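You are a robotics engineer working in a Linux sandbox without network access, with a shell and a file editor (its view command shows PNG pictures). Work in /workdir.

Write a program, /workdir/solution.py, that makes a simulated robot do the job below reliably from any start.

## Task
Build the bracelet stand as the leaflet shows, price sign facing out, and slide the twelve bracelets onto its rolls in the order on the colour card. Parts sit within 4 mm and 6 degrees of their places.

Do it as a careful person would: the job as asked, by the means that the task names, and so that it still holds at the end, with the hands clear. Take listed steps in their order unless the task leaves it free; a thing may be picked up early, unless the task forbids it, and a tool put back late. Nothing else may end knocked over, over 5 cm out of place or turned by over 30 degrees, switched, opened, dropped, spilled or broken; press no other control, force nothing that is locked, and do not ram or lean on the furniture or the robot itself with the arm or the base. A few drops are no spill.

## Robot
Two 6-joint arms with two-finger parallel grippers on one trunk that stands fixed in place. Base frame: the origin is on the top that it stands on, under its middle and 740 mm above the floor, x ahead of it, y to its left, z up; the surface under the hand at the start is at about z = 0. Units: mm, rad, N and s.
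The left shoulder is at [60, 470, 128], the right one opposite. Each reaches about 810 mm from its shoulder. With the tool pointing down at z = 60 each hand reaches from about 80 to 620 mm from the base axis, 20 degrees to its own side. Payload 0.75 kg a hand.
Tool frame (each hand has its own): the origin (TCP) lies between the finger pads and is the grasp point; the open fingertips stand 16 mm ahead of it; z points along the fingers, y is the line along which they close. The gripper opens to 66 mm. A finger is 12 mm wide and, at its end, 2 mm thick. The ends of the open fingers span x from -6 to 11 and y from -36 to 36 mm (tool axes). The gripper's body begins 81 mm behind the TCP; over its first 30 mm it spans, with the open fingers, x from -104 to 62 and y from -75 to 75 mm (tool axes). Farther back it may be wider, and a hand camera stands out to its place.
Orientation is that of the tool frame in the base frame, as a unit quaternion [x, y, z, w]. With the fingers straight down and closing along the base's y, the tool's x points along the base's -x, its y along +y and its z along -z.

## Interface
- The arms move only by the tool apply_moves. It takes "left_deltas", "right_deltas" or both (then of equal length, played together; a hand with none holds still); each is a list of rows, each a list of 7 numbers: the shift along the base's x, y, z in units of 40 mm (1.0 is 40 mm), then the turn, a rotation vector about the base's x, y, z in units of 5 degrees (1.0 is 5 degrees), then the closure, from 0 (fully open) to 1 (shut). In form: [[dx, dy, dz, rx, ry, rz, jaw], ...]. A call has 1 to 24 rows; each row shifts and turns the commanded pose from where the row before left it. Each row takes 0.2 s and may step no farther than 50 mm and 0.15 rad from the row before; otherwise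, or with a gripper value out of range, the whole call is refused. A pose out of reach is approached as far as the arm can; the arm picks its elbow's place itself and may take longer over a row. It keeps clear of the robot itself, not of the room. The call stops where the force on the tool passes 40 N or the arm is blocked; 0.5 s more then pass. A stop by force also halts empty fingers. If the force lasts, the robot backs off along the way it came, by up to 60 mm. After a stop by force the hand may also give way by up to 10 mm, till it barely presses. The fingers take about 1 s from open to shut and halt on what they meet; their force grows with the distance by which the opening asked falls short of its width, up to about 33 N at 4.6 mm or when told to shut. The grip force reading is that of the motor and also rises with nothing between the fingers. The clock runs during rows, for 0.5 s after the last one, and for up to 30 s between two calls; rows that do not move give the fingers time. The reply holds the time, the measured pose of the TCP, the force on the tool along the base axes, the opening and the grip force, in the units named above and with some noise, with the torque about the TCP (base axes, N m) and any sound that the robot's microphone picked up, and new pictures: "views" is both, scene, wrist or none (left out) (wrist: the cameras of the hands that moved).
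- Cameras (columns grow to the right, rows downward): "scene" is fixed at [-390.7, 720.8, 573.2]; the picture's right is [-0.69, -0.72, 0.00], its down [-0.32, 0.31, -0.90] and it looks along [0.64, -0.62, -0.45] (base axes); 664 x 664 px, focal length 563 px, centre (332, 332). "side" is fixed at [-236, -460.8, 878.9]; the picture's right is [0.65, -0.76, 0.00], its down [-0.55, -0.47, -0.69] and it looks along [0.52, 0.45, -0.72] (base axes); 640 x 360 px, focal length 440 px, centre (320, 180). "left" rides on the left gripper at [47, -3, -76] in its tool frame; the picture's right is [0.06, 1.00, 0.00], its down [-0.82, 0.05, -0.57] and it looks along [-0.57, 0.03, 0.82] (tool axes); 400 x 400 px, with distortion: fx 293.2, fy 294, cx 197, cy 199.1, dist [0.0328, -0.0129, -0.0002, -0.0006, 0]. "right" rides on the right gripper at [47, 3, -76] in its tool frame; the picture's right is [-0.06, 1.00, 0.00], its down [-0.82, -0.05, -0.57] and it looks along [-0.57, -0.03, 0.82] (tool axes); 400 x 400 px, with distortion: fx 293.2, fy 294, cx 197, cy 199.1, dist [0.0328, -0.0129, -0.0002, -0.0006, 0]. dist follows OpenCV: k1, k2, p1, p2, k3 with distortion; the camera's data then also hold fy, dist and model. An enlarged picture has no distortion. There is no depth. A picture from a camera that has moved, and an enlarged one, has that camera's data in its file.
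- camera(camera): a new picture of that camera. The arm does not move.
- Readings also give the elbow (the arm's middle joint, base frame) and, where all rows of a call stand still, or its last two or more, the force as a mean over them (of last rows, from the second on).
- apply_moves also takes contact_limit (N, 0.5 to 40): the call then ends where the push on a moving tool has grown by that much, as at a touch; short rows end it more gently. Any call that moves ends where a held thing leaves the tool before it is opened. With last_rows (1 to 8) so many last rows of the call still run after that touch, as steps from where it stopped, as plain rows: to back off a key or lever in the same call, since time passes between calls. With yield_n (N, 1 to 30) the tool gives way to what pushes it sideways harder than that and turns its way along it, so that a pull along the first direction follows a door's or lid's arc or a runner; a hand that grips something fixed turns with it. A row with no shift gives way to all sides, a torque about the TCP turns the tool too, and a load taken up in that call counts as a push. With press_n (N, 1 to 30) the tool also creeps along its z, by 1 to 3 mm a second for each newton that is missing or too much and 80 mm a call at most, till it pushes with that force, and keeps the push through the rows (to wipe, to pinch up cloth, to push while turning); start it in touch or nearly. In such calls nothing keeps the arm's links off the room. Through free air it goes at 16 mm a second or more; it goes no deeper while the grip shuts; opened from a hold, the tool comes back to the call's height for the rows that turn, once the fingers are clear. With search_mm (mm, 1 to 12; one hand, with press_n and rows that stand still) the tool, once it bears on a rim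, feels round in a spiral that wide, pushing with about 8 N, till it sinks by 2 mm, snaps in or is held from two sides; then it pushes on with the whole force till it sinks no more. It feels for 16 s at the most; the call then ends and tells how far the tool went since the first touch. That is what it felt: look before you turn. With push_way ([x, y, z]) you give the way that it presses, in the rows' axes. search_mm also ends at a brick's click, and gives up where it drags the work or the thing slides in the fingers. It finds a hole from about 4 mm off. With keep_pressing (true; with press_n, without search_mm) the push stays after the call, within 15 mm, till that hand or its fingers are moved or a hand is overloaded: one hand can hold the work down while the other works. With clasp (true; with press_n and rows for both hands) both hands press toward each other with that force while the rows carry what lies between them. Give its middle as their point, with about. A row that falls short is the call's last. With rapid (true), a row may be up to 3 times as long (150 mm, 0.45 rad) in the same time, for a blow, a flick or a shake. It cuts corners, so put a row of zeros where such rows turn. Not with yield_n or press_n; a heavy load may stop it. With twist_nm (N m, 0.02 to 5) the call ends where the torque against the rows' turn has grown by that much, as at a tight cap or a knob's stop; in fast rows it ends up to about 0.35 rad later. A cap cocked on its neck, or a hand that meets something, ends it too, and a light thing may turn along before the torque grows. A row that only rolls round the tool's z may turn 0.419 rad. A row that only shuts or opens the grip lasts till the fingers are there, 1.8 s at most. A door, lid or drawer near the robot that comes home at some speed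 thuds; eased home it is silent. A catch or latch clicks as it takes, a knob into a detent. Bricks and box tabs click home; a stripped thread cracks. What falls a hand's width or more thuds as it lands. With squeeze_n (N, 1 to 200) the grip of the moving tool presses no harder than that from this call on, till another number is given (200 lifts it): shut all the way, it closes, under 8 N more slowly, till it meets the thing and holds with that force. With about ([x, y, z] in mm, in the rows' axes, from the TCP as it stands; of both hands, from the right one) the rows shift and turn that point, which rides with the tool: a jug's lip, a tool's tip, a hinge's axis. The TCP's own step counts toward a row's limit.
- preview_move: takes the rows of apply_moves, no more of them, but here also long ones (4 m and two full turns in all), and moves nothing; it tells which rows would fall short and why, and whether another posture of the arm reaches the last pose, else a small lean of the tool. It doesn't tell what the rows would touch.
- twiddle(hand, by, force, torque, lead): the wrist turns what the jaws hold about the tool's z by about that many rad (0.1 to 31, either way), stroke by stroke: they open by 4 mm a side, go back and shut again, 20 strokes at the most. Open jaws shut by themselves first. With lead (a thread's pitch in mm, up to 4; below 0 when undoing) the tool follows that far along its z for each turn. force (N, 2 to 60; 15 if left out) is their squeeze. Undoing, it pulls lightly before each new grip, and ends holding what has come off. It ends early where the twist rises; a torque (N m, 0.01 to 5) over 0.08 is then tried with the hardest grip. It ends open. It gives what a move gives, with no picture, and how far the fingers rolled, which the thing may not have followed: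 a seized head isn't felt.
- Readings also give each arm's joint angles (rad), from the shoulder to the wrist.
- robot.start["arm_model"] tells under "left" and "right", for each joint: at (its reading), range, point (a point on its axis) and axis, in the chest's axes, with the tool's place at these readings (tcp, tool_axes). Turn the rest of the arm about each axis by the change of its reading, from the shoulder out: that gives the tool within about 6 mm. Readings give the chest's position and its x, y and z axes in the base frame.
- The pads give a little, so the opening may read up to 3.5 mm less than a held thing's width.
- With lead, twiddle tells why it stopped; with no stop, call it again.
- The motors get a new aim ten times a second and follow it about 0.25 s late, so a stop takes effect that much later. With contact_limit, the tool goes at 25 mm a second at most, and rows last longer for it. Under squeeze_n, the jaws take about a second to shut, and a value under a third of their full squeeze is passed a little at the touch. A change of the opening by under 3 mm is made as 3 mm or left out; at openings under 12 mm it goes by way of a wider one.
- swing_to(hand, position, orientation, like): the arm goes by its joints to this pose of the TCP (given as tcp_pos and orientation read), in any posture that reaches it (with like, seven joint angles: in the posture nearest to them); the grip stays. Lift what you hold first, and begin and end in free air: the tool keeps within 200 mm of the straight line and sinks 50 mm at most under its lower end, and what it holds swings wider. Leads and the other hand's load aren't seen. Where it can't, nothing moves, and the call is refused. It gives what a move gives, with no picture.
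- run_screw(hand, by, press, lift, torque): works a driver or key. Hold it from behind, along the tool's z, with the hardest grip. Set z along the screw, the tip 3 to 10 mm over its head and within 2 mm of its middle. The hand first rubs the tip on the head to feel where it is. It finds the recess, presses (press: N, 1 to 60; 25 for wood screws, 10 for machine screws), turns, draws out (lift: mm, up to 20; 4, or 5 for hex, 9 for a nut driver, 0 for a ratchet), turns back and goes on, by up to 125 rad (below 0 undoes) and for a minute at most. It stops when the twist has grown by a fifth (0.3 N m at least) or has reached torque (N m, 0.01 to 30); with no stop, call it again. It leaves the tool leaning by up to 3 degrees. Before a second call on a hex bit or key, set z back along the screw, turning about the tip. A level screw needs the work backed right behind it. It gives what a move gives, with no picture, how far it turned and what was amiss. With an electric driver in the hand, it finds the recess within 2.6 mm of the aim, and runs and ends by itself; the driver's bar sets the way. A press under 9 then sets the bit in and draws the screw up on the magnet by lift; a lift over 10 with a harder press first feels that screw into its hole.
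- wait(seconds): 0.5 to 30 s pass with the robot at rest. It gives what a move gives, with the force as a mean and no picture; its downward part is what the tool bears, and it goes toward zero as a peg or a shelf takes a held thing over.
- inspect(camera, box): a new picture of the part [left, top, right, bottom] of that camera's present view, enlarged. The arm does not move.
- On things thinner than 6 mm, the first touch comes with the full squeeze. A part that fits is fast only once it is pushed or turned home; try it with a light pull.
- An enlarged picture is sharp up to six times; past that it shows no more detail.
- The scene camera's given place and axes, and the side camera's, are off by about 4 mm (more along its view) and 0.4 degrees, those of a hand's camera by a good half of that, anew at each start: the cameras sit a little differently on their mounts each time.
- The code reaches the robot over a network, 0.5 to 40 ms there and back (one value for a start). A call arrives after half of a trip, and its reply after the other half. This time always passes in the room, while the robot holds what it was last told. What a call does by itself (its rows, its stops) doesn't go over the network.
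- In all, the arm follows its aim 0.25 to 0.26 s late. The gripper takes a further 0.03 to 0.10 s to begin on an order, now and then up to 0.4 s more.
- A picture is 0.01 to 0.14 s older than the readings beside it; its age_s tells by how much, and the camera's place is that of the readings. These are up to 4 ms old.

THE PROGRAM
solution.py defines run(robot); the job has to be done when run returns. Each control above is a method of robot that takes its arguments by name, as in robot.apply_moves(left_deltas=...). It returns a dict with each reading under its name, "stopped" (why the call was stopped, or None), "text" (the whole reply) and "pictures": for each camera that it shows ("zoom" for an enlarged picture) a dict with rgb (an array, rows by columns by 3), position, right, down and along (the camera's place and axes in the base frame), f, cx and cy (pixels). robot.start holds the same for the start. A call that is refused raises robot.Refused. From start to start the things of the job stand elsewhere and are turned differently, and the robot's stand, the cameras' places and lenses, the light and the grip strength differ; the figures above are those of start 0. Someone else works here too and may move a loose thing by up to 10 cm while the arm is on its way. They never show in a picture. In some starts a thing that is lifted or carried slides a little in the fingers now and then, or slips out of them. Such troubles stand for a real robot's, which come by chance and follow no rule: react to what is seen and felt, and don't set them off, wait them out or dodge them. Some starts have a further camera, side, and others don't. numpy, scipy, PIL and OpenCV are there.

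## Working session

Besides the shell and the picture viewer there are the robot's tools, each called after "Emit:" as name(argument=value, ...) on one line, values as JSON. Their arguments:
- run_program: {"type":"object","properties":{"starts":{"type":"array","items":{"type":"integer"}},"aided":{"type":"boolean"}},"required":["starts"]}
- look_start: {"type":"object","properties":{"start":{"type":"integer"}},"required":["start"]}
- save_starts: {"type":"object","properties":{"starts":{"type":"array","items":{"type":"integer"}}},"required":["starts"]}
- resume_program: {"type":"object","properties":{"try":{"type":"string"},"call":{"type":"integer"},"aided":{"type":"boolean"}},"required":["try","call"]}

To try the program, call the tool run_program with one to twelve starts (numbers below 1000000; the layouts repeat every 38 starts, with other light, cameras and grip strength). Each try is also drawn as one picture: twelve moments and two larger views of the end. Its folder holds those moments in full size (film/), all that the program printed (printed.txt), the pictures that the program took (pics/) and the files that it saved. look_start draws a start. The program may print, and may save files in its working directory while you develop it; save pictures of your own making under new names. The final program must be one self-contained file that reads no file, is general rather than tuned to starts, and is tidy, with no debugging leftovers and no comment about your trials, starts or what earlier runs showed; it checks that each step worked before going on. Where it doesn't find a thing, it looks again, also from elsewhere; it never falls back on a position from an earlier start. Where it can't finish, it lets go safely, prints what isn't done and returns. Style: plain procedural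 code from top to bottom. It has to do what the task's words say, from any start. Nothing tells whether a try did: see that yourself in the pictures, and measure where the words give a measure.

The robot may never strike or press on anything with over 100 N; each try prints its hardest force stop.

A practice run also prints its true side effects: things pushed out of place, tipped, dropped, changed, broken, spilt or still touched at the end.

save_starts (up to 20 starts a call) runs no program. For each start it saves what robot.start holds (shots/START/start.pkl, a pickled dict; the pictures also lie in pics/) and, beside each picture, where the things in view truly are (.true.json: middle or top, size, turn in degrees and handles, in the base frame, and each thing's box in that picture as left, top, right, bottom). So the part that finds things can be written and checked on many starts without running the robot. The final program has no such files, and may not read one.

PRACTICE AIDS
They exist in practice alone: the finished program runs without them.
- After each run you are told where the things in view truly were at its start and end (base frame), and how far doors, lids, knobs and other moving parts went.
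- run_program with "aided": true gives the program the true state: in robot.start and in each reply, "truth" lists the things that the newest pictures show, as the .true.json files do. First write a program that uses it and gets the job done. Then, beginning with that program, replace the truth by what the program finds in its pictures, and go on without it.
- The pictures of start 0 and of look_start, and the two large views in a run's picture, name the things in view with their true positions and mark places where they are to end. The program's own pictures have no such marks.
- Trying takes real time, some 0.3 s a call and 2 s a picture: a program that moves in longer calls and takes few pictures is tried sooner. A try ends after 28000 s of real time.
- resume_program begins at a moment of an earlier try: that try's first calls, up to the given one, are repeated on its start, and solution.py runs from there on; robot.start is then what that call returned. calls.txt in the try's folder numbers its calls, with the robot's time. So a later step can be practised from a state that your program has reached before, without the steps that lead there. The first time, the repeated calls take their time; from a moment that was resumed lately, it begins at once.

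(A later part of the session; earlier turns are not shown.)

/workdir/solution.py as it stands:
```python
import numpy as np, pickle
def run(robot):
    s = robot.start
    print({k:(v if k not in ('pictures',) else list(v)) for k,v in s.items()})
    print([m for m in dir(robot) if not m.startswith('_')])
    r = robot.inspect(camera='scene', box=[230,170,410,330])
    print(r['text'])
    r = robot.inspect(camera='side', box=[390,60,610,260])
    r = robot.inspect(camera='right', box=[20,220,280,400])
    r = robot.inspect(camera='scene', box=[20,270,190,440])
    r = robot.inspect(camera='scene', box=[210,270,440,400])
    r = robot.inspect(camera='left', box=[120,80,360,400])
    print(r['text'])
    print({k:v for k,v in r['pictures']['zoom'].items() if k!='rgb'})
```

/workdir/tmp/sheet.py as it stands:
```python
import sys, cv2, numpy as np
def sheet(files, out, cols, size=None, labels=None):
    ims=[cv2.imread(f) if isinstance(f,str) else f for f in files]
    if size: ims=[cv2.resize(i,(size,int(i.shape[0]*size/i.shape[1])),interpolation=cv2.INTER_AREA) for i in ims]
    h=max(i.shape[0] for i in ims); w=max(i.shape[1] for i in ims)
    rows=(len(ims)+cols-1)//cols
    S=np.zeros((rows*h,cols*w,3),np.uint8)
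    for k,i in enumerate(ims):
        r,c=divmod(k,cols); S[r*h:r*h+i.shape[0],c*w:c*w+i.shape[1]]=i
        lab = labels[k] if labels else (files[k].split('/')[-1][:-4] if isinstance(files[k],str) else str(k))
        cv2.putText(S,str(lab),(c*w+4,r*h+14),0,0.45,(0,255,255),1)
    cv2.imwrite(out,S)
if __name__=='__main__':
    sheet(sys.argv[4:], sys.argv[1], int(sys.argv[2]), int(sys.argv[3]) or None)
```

View /workdir/tmp/a.png

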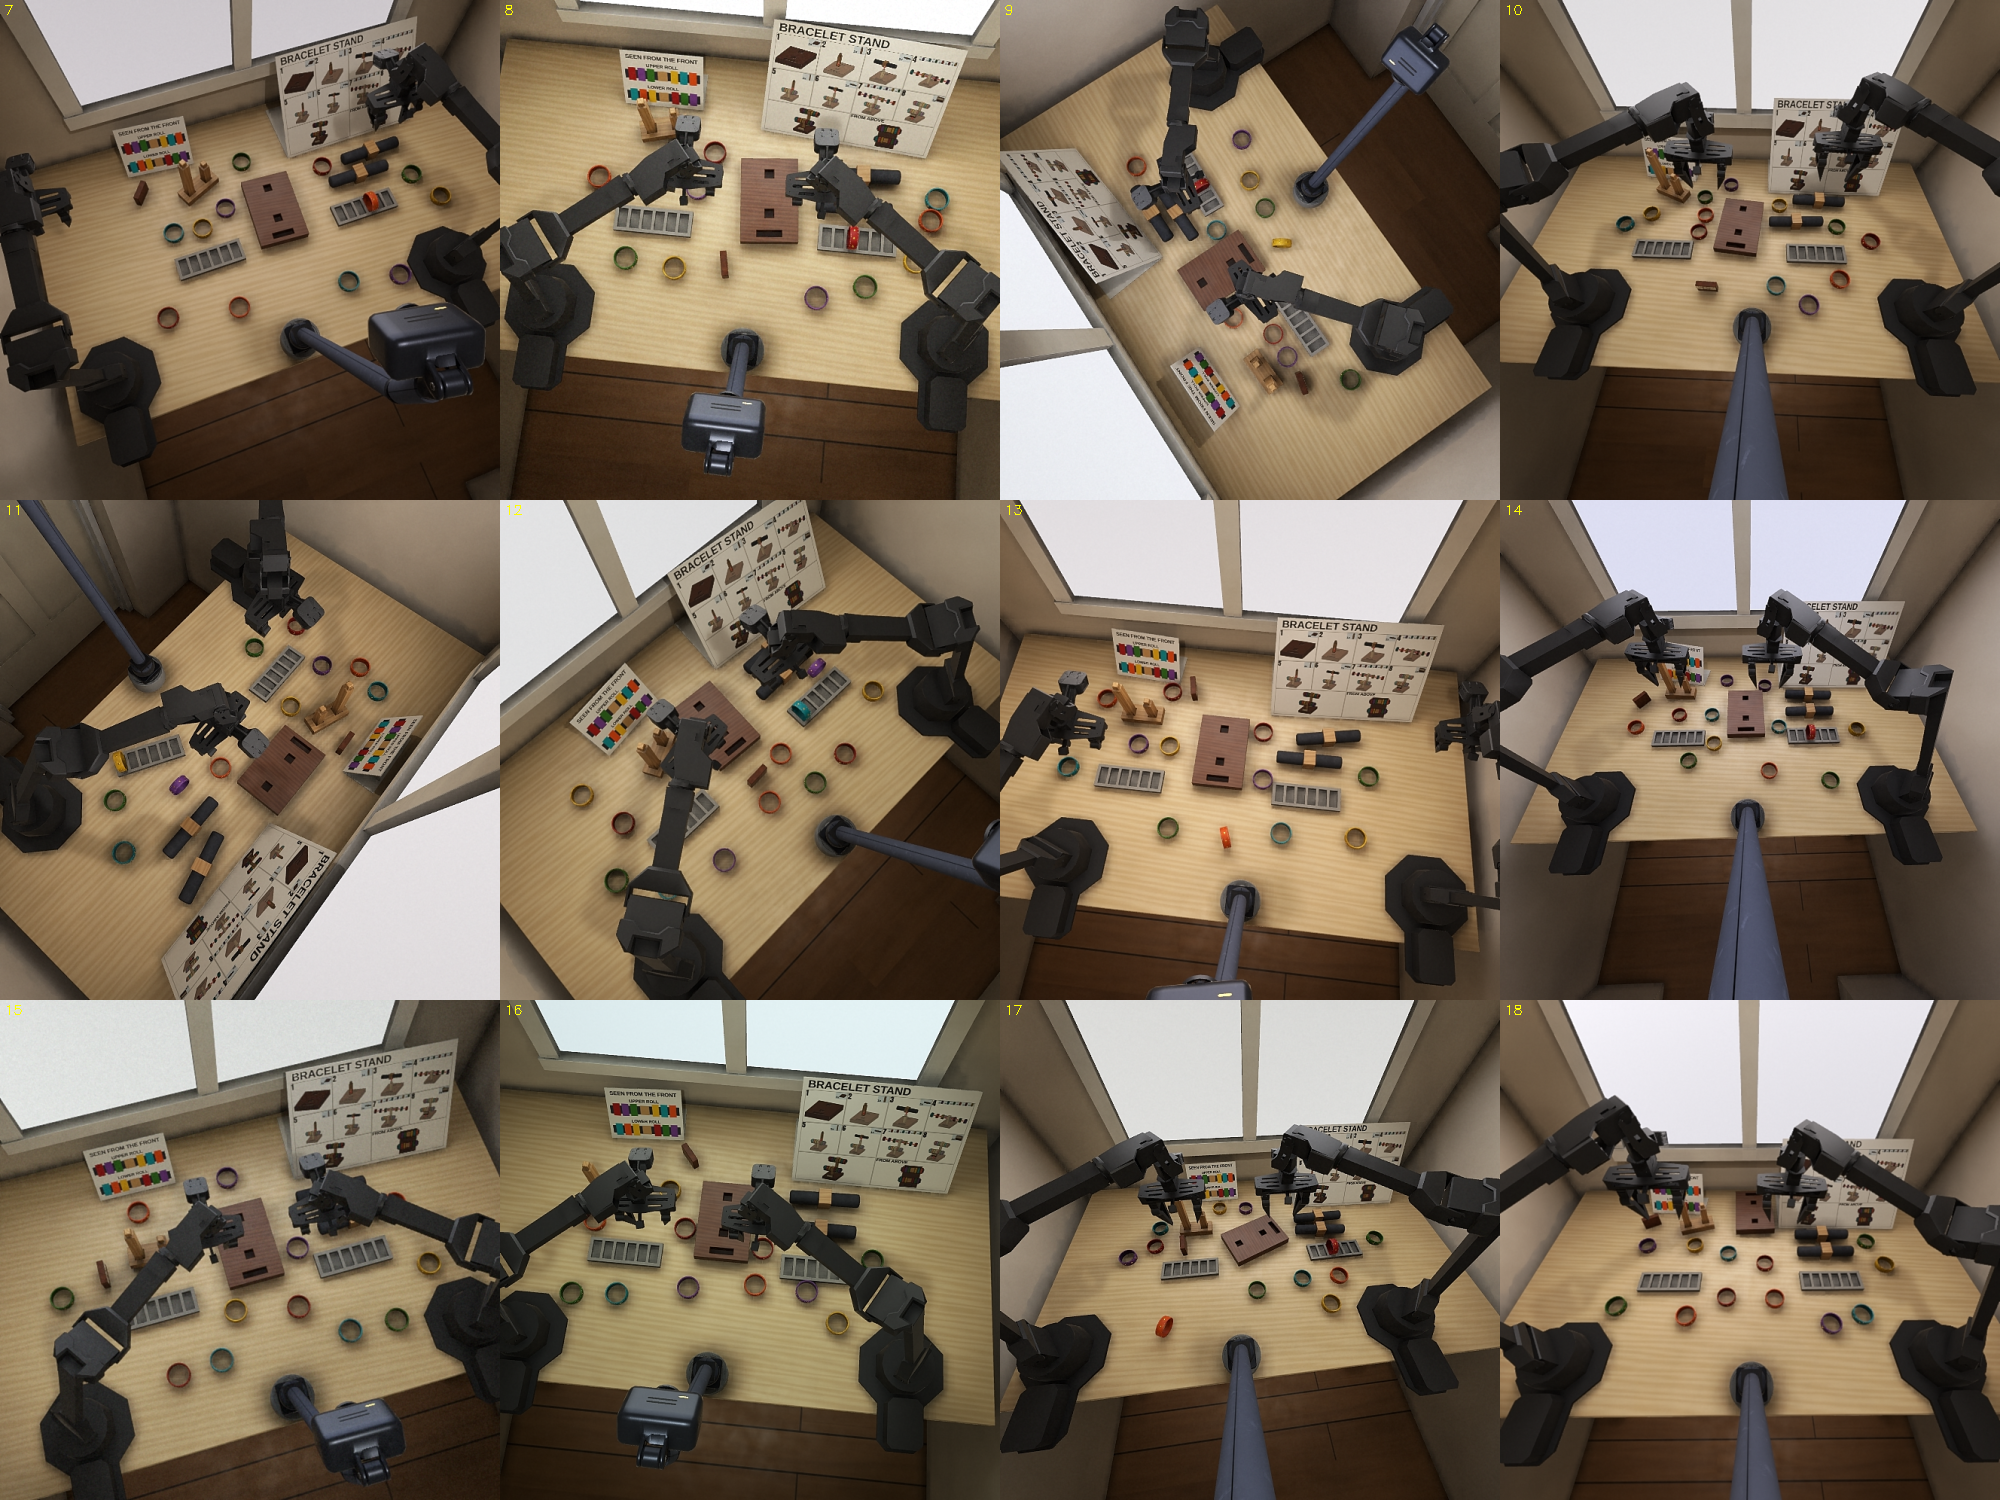

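```bash
cd /workdir; cat > tmp/explib.py <<'EOF'
import numpy as np, pickle, cv2, time
from scipy.spatial.transform import Rotation as Rot
np.set_printoptions(precision=1, suppress=True, linewidth=160)
CMD={}; JAW={'left':0.,'right':0.}; LOG=[]; LAST={}
def init(robot):
    LAST.update(robot.start)
    for h in ('left','right'):
        CMD[h]=read(h); JAW[h]=0.0 if robot.start[h+'_finger_gap']>60 else 1.0
def read(h):
    return np.array(LAST[h+'_tcp_pos'],float), Rot.from_quat(LAST[h+'_orientation']).as_matrix()
def rv(R): return Rot.from_matrix(R).as_rotvec()
def tool(heading, tilt=0., roll=0.):
    D=np.diag([-1.,1,-1])
    return Rot.from_euler('z',heading,degrees=True).as_matrix()@Rot.from_euler('y',-tilt,degrees=True).as_matrix()@D@Rot.from_euler('z',roll,degrees=True).as_matrix()
def note(r,tag):
    LAST.update(r)
    LOG.append(dict(tag=tag,cmd=dict(CMD),**{k:v for k,v in r.items()}))
    return r
def move(robot,h,p=None,R=None,jaw=None,step=30.,astep=0.12,still=0,views='none',tag='',verbose=True,**kw):
    p0,R0=CMD[h]
    p=p0 if p is None else np.array(p,float); R=R0 if R is None else R
    if jaw is not None: JAW[h]=jaw
    d=p-p0; w=rv(R@R0.T)
    n=max(1,int(np.ceil(max(np.linalg.norm(d)/step,np.linalg.norm(w)/astep))))
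    rows=[list(d/n/40)+list(np.degrees(w)/n/5)+[JAW[h]] for _ in range(n)]+[[0]*6+[JAW[h]]]*still
    CMD[h]=(p,R)
    while rows:
        part,rows=rows[:24],rows[24:]
        a={h+'_deltas':[[float(x) for x in r_] for r_ in part]}
        if not rows and views!='none': a['views']=views
        r=note(robot.apply_moves(**a,**kw),tag)
        if r['stopped']: print('STOPPED',r['stopped']); break
    q,Q=read(h)
    if verbose: print(tag,h,'cmd',p,'err',q-p,np.degrees(rv(Q@R.T)),'F',r[h+'_ft_force'],'gap',r[h+'_finger_gap'],'t',r['clock'])
    return r
def save():
    pickle.dump(LOG,open('log.pkl','wb'))
def find(robot,name):
    return [t for t in robot.start['truth'] if name in t['name']]
EOF
cat tmp/explib.py > solution.py; cat >> solution.py <<'EOF'
def run(robot):
    init(robot)
    t0=time.time()
    r=move(robot,'left',tag='zero'); print(r['text'])
    for i in range(3): move(robot,'left',tag='zero')
    move(robot,'left',CMD['left'][0]+[0,0,80],tag='up')
    for i in range(2): move(robot,'left',tag='zero')
    for i in range(6): move(robot,'left',CMD['left'][0]+[1,0,0],tag='x+1')
    for i in range(8): move(robot,'left',CMD['left'][0]+[-1,0,0],tag='x-1')
    for i in range(6): move(robot,'left',CMD['left'][0]+[0,0,1],tag='z+1')
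    for i in range(8): move(robot,'left',CMD['left'][0]+[0,0,-1],tag='z-1')
    print('real',time.time()-t0)
    move(robot,'left',[300,400,300],tool(0),tag='park')
    r=move(robot,'right',[300,30,200],tool(0),views='wrist',tag='look'); print(r['text']); print(r.get('truth'))
    r=note(robot.camera(camera='right'),'cam'); print(r.keys(), r.get('truth'))
    for p,R in [([300,30,130],tool(0)),([384,-60,200],tool(90)),([340,-30,260],tool(45,-15)),([420,-20,200],tool(130)),([330,-100,130],tool(70,25)),([300,-80,300],tool(50,-10)),([384,-60,140],tool(90,10)),([300,30,200],tool(0))]:
        move(robot,'right',p,R,views='wrist',tag='look')
    move(robot,'right',[330,-250,250],tool(0),tag='park',views='wrist')
    for p,R in [([300,30,200],tool(0)),([300,30,130],tool(0)),([384,120,200],tool(-90)),([340,90,260],tool(-45,-15)),([420,80,200],tool(-130)),([330,160,150],tool(-70,25)),([300,140,300],tool(-50,-10)),([384,120,140],tool(-90,10)),([300,30,200],tool(0))]:
        move(robot,'left',p,R,views='wrist',tag='look')
    move(robot,'left',[300,400,300],tool(0),tag='park')
    move(robot,'right',[300,-400,300],tool(0),tag='park',views='both')
    for box in ([370,10,460,100],[450,0,540,90],[520,0,610,90],[490,100,570,170],[385,120,455,185],[540,50,600,115],[480,60,545,120]):
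        note(robot.inspect(camera='scene',box=box),'leaflet')
    print('real',time.time()-t0)
    save()
EOF
```

```text
(no output)
```

Emit:
run_program(starts=[1], aided=true)

```text
start 1: the program ran to its end; ended at 78 s after 65 calls; force stops 0; side effects: none; picture: runs/003_start1/film.png
truly, at the start (base frame, mm): weighted stand base middle [384.0, 30.0, 15.0], turned -89.0 degrees; short oak post middle [521.0, 232.0, 57.0], turned -92.0 degrees; velvet roll middle [377.0, -312.0, 21.0], turned -95.0 degrees; studded bracelet middle [417.0, 399.0, 10.0], turned 58.0 degrees; studded bracelet middle [549.0, 119.0, 10.0], turned -60.0 degrees; studded bracelet middle [180.0, -29.0, 10.0], turned -18.0 degrees; studded bracelet middle [378.0, -113.0, 10.0], turned 8.0 degrees; studded bracelet middle [168.0, -184.0, 10.0], turned -128.0 degrees; studded bracelet middle [590.0, -29.0, 10.0], turned -44.0 degrees; tall oak post middle [523.0, 296.0, 95.0], turned -92.0 degrees; velvet roll middle [478.0, -222.0, 21.0], turned 89.0 degrees; studded bracelet middle [99.0, 287.0, 10.0], turned 47.0 degrees; studded bracelet middle [197.0, 313.0, 10.0], turned -144.0 degrees; studded bracelet middle [166.0, 148.0, 10.0], turned -95.0 degrees; studded bracelet middle [290.0, -325.0, 32.0], turned -90.0 degrees; studded bracelet middle [125.0, -301.0, 10.0], turned -146.0 degrees
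truly, at the end (base frame, mm): weighted stand base middle [384.0, 30.0, 15.0], turned -89.0 degrees; short oak post middle [521.0, 232.0, 57.0], turned -92.0 degrees; velvet roll middle [377.0, -312.0, 21.0], turned -95.0 degrees; studded bracelet middle [417.0, 399.0, 10.0], turned 58.0 degrees; studded bracelet middle [549.0, 119.0, 10.0], turned -60.0 degrees; studded bracelet middle [180.0, -29.0, 10.0], turned -18.0 degrees; studded bracelet middle [378.0, -113.0, 10.0], turned 8.0 degrees; studded bracelet middle [168.0, -184.0, 10.0], turned -128.0 degrees; studded bracelet middle [590.0, -29.0, 10.0], turned -44.0 degrees; tall oak post middle [523.0, 296.0, 95.0], turned -92.0 degrees; velvet roll middle [478.0, -222.0, 21.0], turned 89.0 degrees; studded bracelet middle [99.0, 287.0, 10.0], turned 47.0 degrees; studded bracelet middle [197.0, 313.0, 10.0], turned -144.0 degrees; studded bracelet middle [166.0, 148.0, 10.0], turned -95.0 degrees; studded bracelet middle [290.0, -325.0, 32.0], turned -90.0 degrees; studded bracelet middle [125.0, -301.0, 10.0], turned -146.0 degrees
z': [0.0, 20.0]}, {'name': 'studded bracelet', 'centre': [290.0, -325.0, 32.0], 'size': [20.0, 55.0, 55.0], 'yaw': -90.0, 'tilt': 0, 'foot_top_z': [4.0, 59.0]}, {'name': 'studded bracelet', 'centre': [125.0, -301.0, 10.0], 'size': [20.0, 55.0, 55.0], 'yaw': -146.0, 'tilt': 90, 'foot_top_z': [0.0, 20.0]}]
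look right cmd [300.  30. 130.] err [  2.3 -18.2 -13.4] [-1.5  0.6  0.2] F [7.2, 11.6, 0.1] gap 66.1 t 30.6
look right cmd [384. -60. 200.] err [  1.4 -14.7 -13.7] [-1.6  2.6 -0.2] F [0.7, 1.3, -2.8] gap 66.1 t 34.1
look right cmd [340. -30. 260.] err [ 31.5 -35.7 -44.6] [ 9.2 -2.  28.4] F [2.2, 2.9, 0.6] gap 66.1 t 35.4
look right cmd [420. -20. 200.] err [ 16.8 -38.7 -36.1] [ 5.9  5.  15.6] F [1.1, 0.6, 0.4] gap 66.1 t 38.3
look right cmd [ 330. -100.  130.] err [ 15.  -40.4 -35. ] [ 3.4 -9.4 13.8] F [4.7, 4.3, -1.4] gap 66.1 t 40.9
look right cmd [300. -80. 300.] err [ 14.9 -40.5 -30. ] [ 6.  -3.8 16. ] F [-4.6, -7.0, -4.6] gap 66.1 t 42.9
look right cmd [384. -60. 140.] err [ 17.6 -41.5 -28.6] [ 7.4 -4.4 15.3] F [0.3, 0.6, 2.0] gap 66.1 t 44.8
look right cmd [300.  30. 200.] err [ 17.7 -42.1 -31.8] [-2.9 -7.1 16. ] F [-4.7, -9.4, -2.8] gap 66.1 t 48.3
park right cmd [ 330. -250.  250.] err [ 20.1 -35.5 -31.3] [-2.6 -7.  15.9] F [4.3, 3.8, 1.1] gap 66.1 t 50.8
look left cmd [300.  30. 200.] err [-0.5 -0.4 -0.9] [ 0.2 -0.1 -0.3] F [-4.2, 8.4, -3.4] gap 66.1 t 53.9
look left cmd [300.  30. 130.] err [ 0.1  0.2 -5.1] [ 0.6  0.1 -0.2] F [3.4, -5.6, 1.1] gap 66.1 t 55.0
look left cmd [384. 120. 200.] err [ -0.1  -1.6 -12.9] [1.1 2.4 0.2] F [0.1, -0.6, -3.7] gap 66.1 t 58.4
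look left cmd [340.  90. 260.] err [ 11.6   6.  -16.4] [ -3.9  -0.8 -10.6] F [-6.8, 8.2, -5.5] gap 66.1 t 60.1
look left cmd [420.  80. 200.] err [ 11.1   6.3 -17.4] [ -3.3   3.  -10.8] F [-7.0, 6.9, -2.9] gap 66.1 t 63.4
look left cmd [330. 160. 150.] err [ 13.2   7.9 -18. ] [-1.  -5.5 -9.7] F [3.9, -2.7, -0.9] gap 66.1 t 66.0
look left cmd [300. 140. 300.] err [ 11.8   7.1 -16.1] [ -3.7  -1.2 -11. ] F [-4.2, 7.2, -5.0] gap 66.1 t 67.8
look left cmd [384. 120. 140.] err [  9.    6.6 -14. ] [ -3.6  -2.3 -10.4] F [0.5, 0.1, 0.8] gap 66.1 t 69.7
look left cmd [300.  30. 200.] err [ 10.7   9.3 -15. ] [  1.7  -3.8 -11.1] F [-4.3, 7.7, -2.7] gap 66.1 t 73.1
park left cmd [300. 400. 300.] err [12.4  9.9 -9.8] [  1.1  -3.7 -10.9] F [3.2, -0.7, 1.5] gap 66.1 t 76.2
park right cmd [ 300. -400.  300.] err [ 18.6 -41.  -27.4] [-2.2 -7.3 15.8] F [4.4, 0.8, 2.1] gap 66.1 t 77.9
real 27.398126125335693
```

```bash
cd /workdir; cut -c1-260 runs/003_start1/printed.txt | head -90; ls runs/003_start1 runs/003_start1/pics | grep -v json | tr '\n' ' '
```

```text
zero left cmd [360.9 210.  219.6] err [0.1 0.  0.1] [0. 0. 0.] F [-1.2, 0.3, 0.0] gap 66.1 t 0.8
clock: 0.8
left_tcp_pos: [361.0, 210.0, 219.7]
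left_orientation: [0.002, 1.0, 0.006, -0.006]
left_ft_force: [-1.2, 0.3, 0.0]
left_mean force: [-0.33, 0.29, -0.5]
left_ft_torque: [-0.03, 0.0, 0.04]
left_finger_gap: 66.1
left_gripper_force: 0.1
left_joint angles: [0.714, 0.141, 0.0, 1.421, 0.0, 1.597, 0.709]
left_elbow: [136.0, 404.1, 417.1]
right_tcp_pos: [320.5, -146.9, 219.7]
right_orientation: [-0.003, 1.0, -0.007, -0.004]
right_ft_force: [-0.3, -0.7, 0.5]
right_mean force: [0.08, -0.44, -0.19]
right_ft_torque: [0.0, 0.01, 0.01]
right_finger_gap: 66.1
right_gripper_force: 0.0
right_joint angles: [0.894, 0.202, 0.0, 1.339, -0.002, 1.618, 0.887]
right_elbow: [133.9, -378.0, 410.0]
left joints allow a turn about the tool's z of: [3.665, -2.269]
chest position: [0.1, 0.1, 128.0]
chest axes: [[1.0, 0.0, 0.0], [0.0, 1.0, 0.0], [0.0, 0.0, 1.0]]
zero left cmd [360.9 210.  219.6] err [0.1 0.  0.1] [0. 0. 0.] F [-0.8, 0.2, 0.0] gap 66.1 t 1.5
zero left cmd [360.9 210.  219.6] err [0.1 0.  0.1] [0. 0. 0.] F [0.0, 0.4, 0.3] gap 66.1 t 2.2
zero left cmd [360.9 210.  219.6] err [0.1 0.  0.1] [0. 0. 0.] F [-1.4, -0.3, -0.2] gap 66.1 t 2.9
up left cmd [360.9 210.  299.6] err [-0.9  0.2  1.6] [-0.2 -0.2 -0.1] F [-5.7, 4.0, -4.0] gap 66.1 t 4.0
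zero left cmd [360.9 210.  299.6] err [-0.9  0.3  2.3] [-0.2 -0.2 -0.1] F [-4.6, 4.2, -4.7] gap 66.1 t 4.8
zero left cmd [360.9 210.  299.6] err [-0.9  0.2  2.4] [-0.2 -0.2 -0.1] F [-3.9, 2.7, -3.2] gap 66.1 t 5.5
x+1 left cmd [361.9 210.  299.6] err [-1.  -0.6  1.6] [-0.1 -0.1 -0.1] F [-4.7, 4.3, -5.4] gap 66.1 t 6.2
x+1 left cmd [362.9 210.  299.6] err [-1.  -0.6  1.7] [-0.2 -0.2  0. ] F [-5.1, 3.9, -5.1] gap 66.1 t 6.9
x+1 left cmd [363.9 210.  299.6] err [-1.2 -0.6  1.8] [-0.1 -0.2 -0. ] F [-6.1, 4.9, -4.5] gap 66.1 t 7.7
x+1 left cmd [364.9 210.  299.6] err [-1.4 -1.   2. ] [-0.1 -0.2 -0. ] F [-2.7, 2.4, -2.6] gap 66.1 t 8.4
x+1 left cmd [365.9 210.  299.6] err [-1.1 -0.8  2.1] [-0.1 -0.2 -0. ] F [-5.5, 4.7, -4.7] gap 66.1 t 9.1
x+1 left cmd [366.9 210.  299.6] err [-1.3 -0.9  2.5] [-0.1 -0.2 -0. ] F [-6.1, 5.0, -5.3] gap 66.1 t 9.8
x-1 left cmd [365.9 210.  299.6] err [-0.3 -1.   2.5] [-0.1 -0.2 -0. ] F [-2.9, 1.5, -2.1] gap 66.1 t 10.6
x-1 left cmd [364.9 210.  299.6] err [ 0.7 -0.9  2.5] [-0.1 -0.2 -0. ] F [0.7, -0.1, 0.2] gap 66.1 t 11.3
x-1 left cmd [363.9 210.  299.6] err [ 1.7 -0.9  2.4] [-0.1 -0.2 -0. ] F [2.9, -1.5, 2.1] gap 66.1 t 12.0
x-1 left cmd [362.9 210.  299.6] err [ 2.4 -0.5  1.1] [-0.1 -0.1  0. ] F [4.3, -3.4, 4.2] gap 66.1 t 12.7
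x-1 left cmd [361.9 210.  299.6] err [ 2.6 -1.3 -0.2] [0.1 0.1 0.1] F [4.3, -3.4, 4.1] gap 66.1 t 13.4
x-1 left cmd [360.9 210.  299.6] err [ 3.  -2.1 -2.4] [0.2 0.2 0.1] F [5.8, -4.7, 3.9] gap 66.1 t 14.2
x-1 left cmd [359.9 210.  299.6] err [ 3.8 -2.2 -2.8] [0.2 0.3 0.1] F [5.5, -5.9, 5.1] gap 66.1 t 14.9
x-1 left cmd [358.9 210.  299.6] err [ 3.7 -2.6 -4. ] [0.5 0.5 0.1] F [6.3, -5.3, 4.0] gap 66.1 t 15.6
z+1 left cmd [358.9 210.  300.6] err [ 3.6 -2.6 -4.9] [0.5 0.5 0.1] F [1.8, -2.3, 0.5] gap 66.1 t 16.3
z+1 left cmd [358.9 210.  301.6] err [ 3.1 -1.9 -5.7] [0.6 0.5 0.1] F [0.7, 0.2, -2.1] gap 66.1 t 17.1
z+1 left cmd [358.9 210.  302.6] err [ 2.4 -1.6 -6.4] [0.6 0.7 0.1] F [-0.5, 0.5, -3.6] gap 66.1 t 17.8
z+1 left cmd [358.9 210.  303.6] err [ 2.6 -1.5 -5.7] [0.5 0.5 0.1] F [-1.5, 2.0, -3.4] gap 66.1 t 18.5
z+1 left cmd [358.9 210.  304.6] err [ 2.4 -1.3 -6.2] [0.5 0.6 0.1] F [-1.1, 1.2, -4.1] gap 66.1 t 19.2
z+1 left cmd [358.9 210.  305.6] err [ 2.2 -1.1 -4.2] [0.5 0.3 0.1] F [-2.1, 0.8, -4.1] gap 66.1 t 19.9
z-1 left cmd [358.9 210.  304.6] err [ 2.2 -1.5 -2.5] [ 0.3  0.3 -0. ] F [-1.3, 1.8, -4.6] gap 66.1 t 20.7
z-1 left cmd [358.9 210.  303.6] err [ 2.6 -1.8 -1.5] [0.2 0.2 0. ] F [4.9, -2.9, 5.0] gap 66.1 t 21.4
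z-1 left cmd [358.9 210.  302.6] err [ 2.7 -1.9 -0.5] [ 0.2  0.1 -0. ] F [4.2, -3.2, 4.0] gap 66.1 t 22.1
z-1 left cmd [358.9 210.  301.6] err [ 2.8 -1.9 -0.6] [0.2 0.2 0.1] F [4.6, -4.0, 5.0] gap 66.1 t 22.8
z-1 left cmd [358.9 210.  300.6] err [ 2.8 -1.9  0.3] [0.2 0.2 0.1] F [4.0, -3.9, 3.9] gap 66.1 t 23.6
z-1 left cmd [358.9 210.  299.6] err [ 3.  -2.1 -1.9] [0.3 0.3 0.1] F [6.1, -5.6, 5.2] gap 66.1 t 24.3
z-1 left cmd [358.9 210.  298.6] err [ 3.4 -2.2 -2.5] [0.3 0.3 0.1] F [6.1, -5.9, 5.0] gap 66.1 t 25.0
z-1 left cmd [358.9 210.  297.6] err [ 3.6 -2.6 -2.4] [0.3 0.3 0.1] F [5.5, -5.0, 3.8] gap 66.1 t 25.7
real 6.865422964096069
park left cmd [300. 400. 300.] err [ 2.3 -1.   3.6] [-0.3 -0.2 -0.1] F [4.2, -1.2, 3.0] gap 66.1 t 27.7
look right cmd [300.  30. 200.] err [  2.5 -16.4   0.9] [-0.1 -0.2  0.3] F [-1.2, -2.6, -0.3] gap 66.1 t 29.4
clock: 29.4
left_tcp_pos: [301.9, 399.1, 303.3]
left_orientation: [0.001, 1.0, -0.003, 0.001]
left_ft_force: [3.7, -1.4, 3.1]
left_ft_torque: [0.01, -0.15, 0.03]
left_finger_gap: 66.1
left_gripper_force: 0.0
left_joint angles: [0.281, -0.326, 0.0, 1.655, 0.007, 1.81, 0.279]
left_elbow: [22.1, 481.0, 431.0]
right_tcp_pos: [302.5, 13.6, 200.9]
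right_orientation: [-0.003, 1.0, -0.001, 0.002]
right_ft_force: [-1.2, -2.6, -0.3]
right_ft_torque: [0.09, -0.06, 0.02]
right_finger_gap: 66.1
right_gripper_force: 0.1
right_joint angles: [1.107, 0.888, 0.0, 0.234, -0.003, 2.019, 1.1]
right_elbow: [181.2, -228.0, 271.1]
right hand out of reach, approached as far as the arm can: row 6 (row 6: the arm is stretched; short by 17.0 mm and 0.0 rad)
right joints allow a turn about the tool's z of: [1.92, -4.014]
chest position: [0.1, 0.1, 128.0]
chest axes: [[1.0, 0.0, 0.0], [0.0, 1.0, 0.0], [0.0, 0.0, 1.0]]
[{'name': 'weighted stand base', 'centre': [384.0, 30.0, 15.0], 'size': [140.0, 210.0, 30.0], 'yaw': -89.0, 'tilt': 0, 'foot_top_z': [0.0, 30.0]}, {'name': 'short oak post', 'centre': [521.0, 232.0, 57.0], 'size': [22.0, 22.0, 102.0], 'yaw': -92.0, 'tilt': 0, 
dict_keys(['stopped', 'text', 'taken', 'truth', 'pictures']) [{'name': 'weighted stand base', 'centre': [384.0, 30.0, 15.0], 'size': [140.0, 210.0, 30.0], 'yaw': -89.0, 'tilt': 0, 'foot_top_z': [0.0, 30.0]}, {'name': 'short oak post', 'centre': [521.0, 232.0, 
look right cmd [300.  30. 130.] err [  2.3 -18.2 -13.4] [-1.5  0.6  0.2] F [7.2, 11.6, 0.1] gap 66.1 t 30.6
look right cmd [384. -60. 200.] err [  1.4 -14.7 -13.7] [-1.6  2.6 -0.2] F [0.7, 1.3, -2.8] gap 66.1 t 34.1
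look right cmd [340. -30. 260.] err [ 31.5 -35.7 -44.6] [ 9.2 -2.  28.4] F [2.2, 2.9, 0.6] gap 66.1 t 35.4
look right cmd [420. -20. 200.] err [ 16.8 -38.7 -36.1] [ 5.9  5.  15.6] F [1.1, 0.6, 0.4] gap 66.1 t 38.3
look right cmd [ 330. -100.  130.] err [ 15.  -40.4 -35. ] [ 3.4 -9.4 13.8] F [4.7, 4.3, -1.4] gap 66.1 t 40.9
look right cmd [300. -80. 300.] err [ 14.9 -40.5 -30. ] [ 6.  -3.8 16. ] F [-4.6, -7.0, -4.6] gap 66.1 t 42.9
look right cmd [384. -60. 140.] err [ 17.6 -41.5 -28.6] [ 7.4 -4.4 15.3] F [0.3, 0.6, 2.0] gap 66.1 t 44.8
runs/003_start1: calls.txt film film.png log.pkl pics printed.txt solution.py  runs/003_start1/pics: 000_left.png 000_right.png 000_scene.png 000_side.png 042_right.png 043_right.png 044_right.png 045_right.png 047_right.png 048_right.png 049_right.png 051_right.png 052_right.png 053_right.png 055_right.png 056_left.png 058_left.png 059_left.png 060_left.png 062_left.png 063_left.png 065_left.png 066_left.png 067_left.png 070_right.png 070_scene.png 071_zoom.png 072_zoom.png 073_zoom.png 074_zoom.png 075_zoom.png 076_zoom.png 077_zoom.png 
```

```bash
cd /workdir/runs/003_start1/pics; python3 ../../../tmp/sheet.py ../../../tmp/a.png 3 0 071_zoom.png 072_zoom.png 076_zoom.png 077_zoom.png 074_zoom.png 075_zoom.png;  python3 ../../../tmp/sheet.py ../../../tmp/b.png 4 0 042_right.png 044_right.png 045_right.png 049_right.png 055_right.png 058_left.png 059_left.png 063_left.png
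```

```text
(no output)
```

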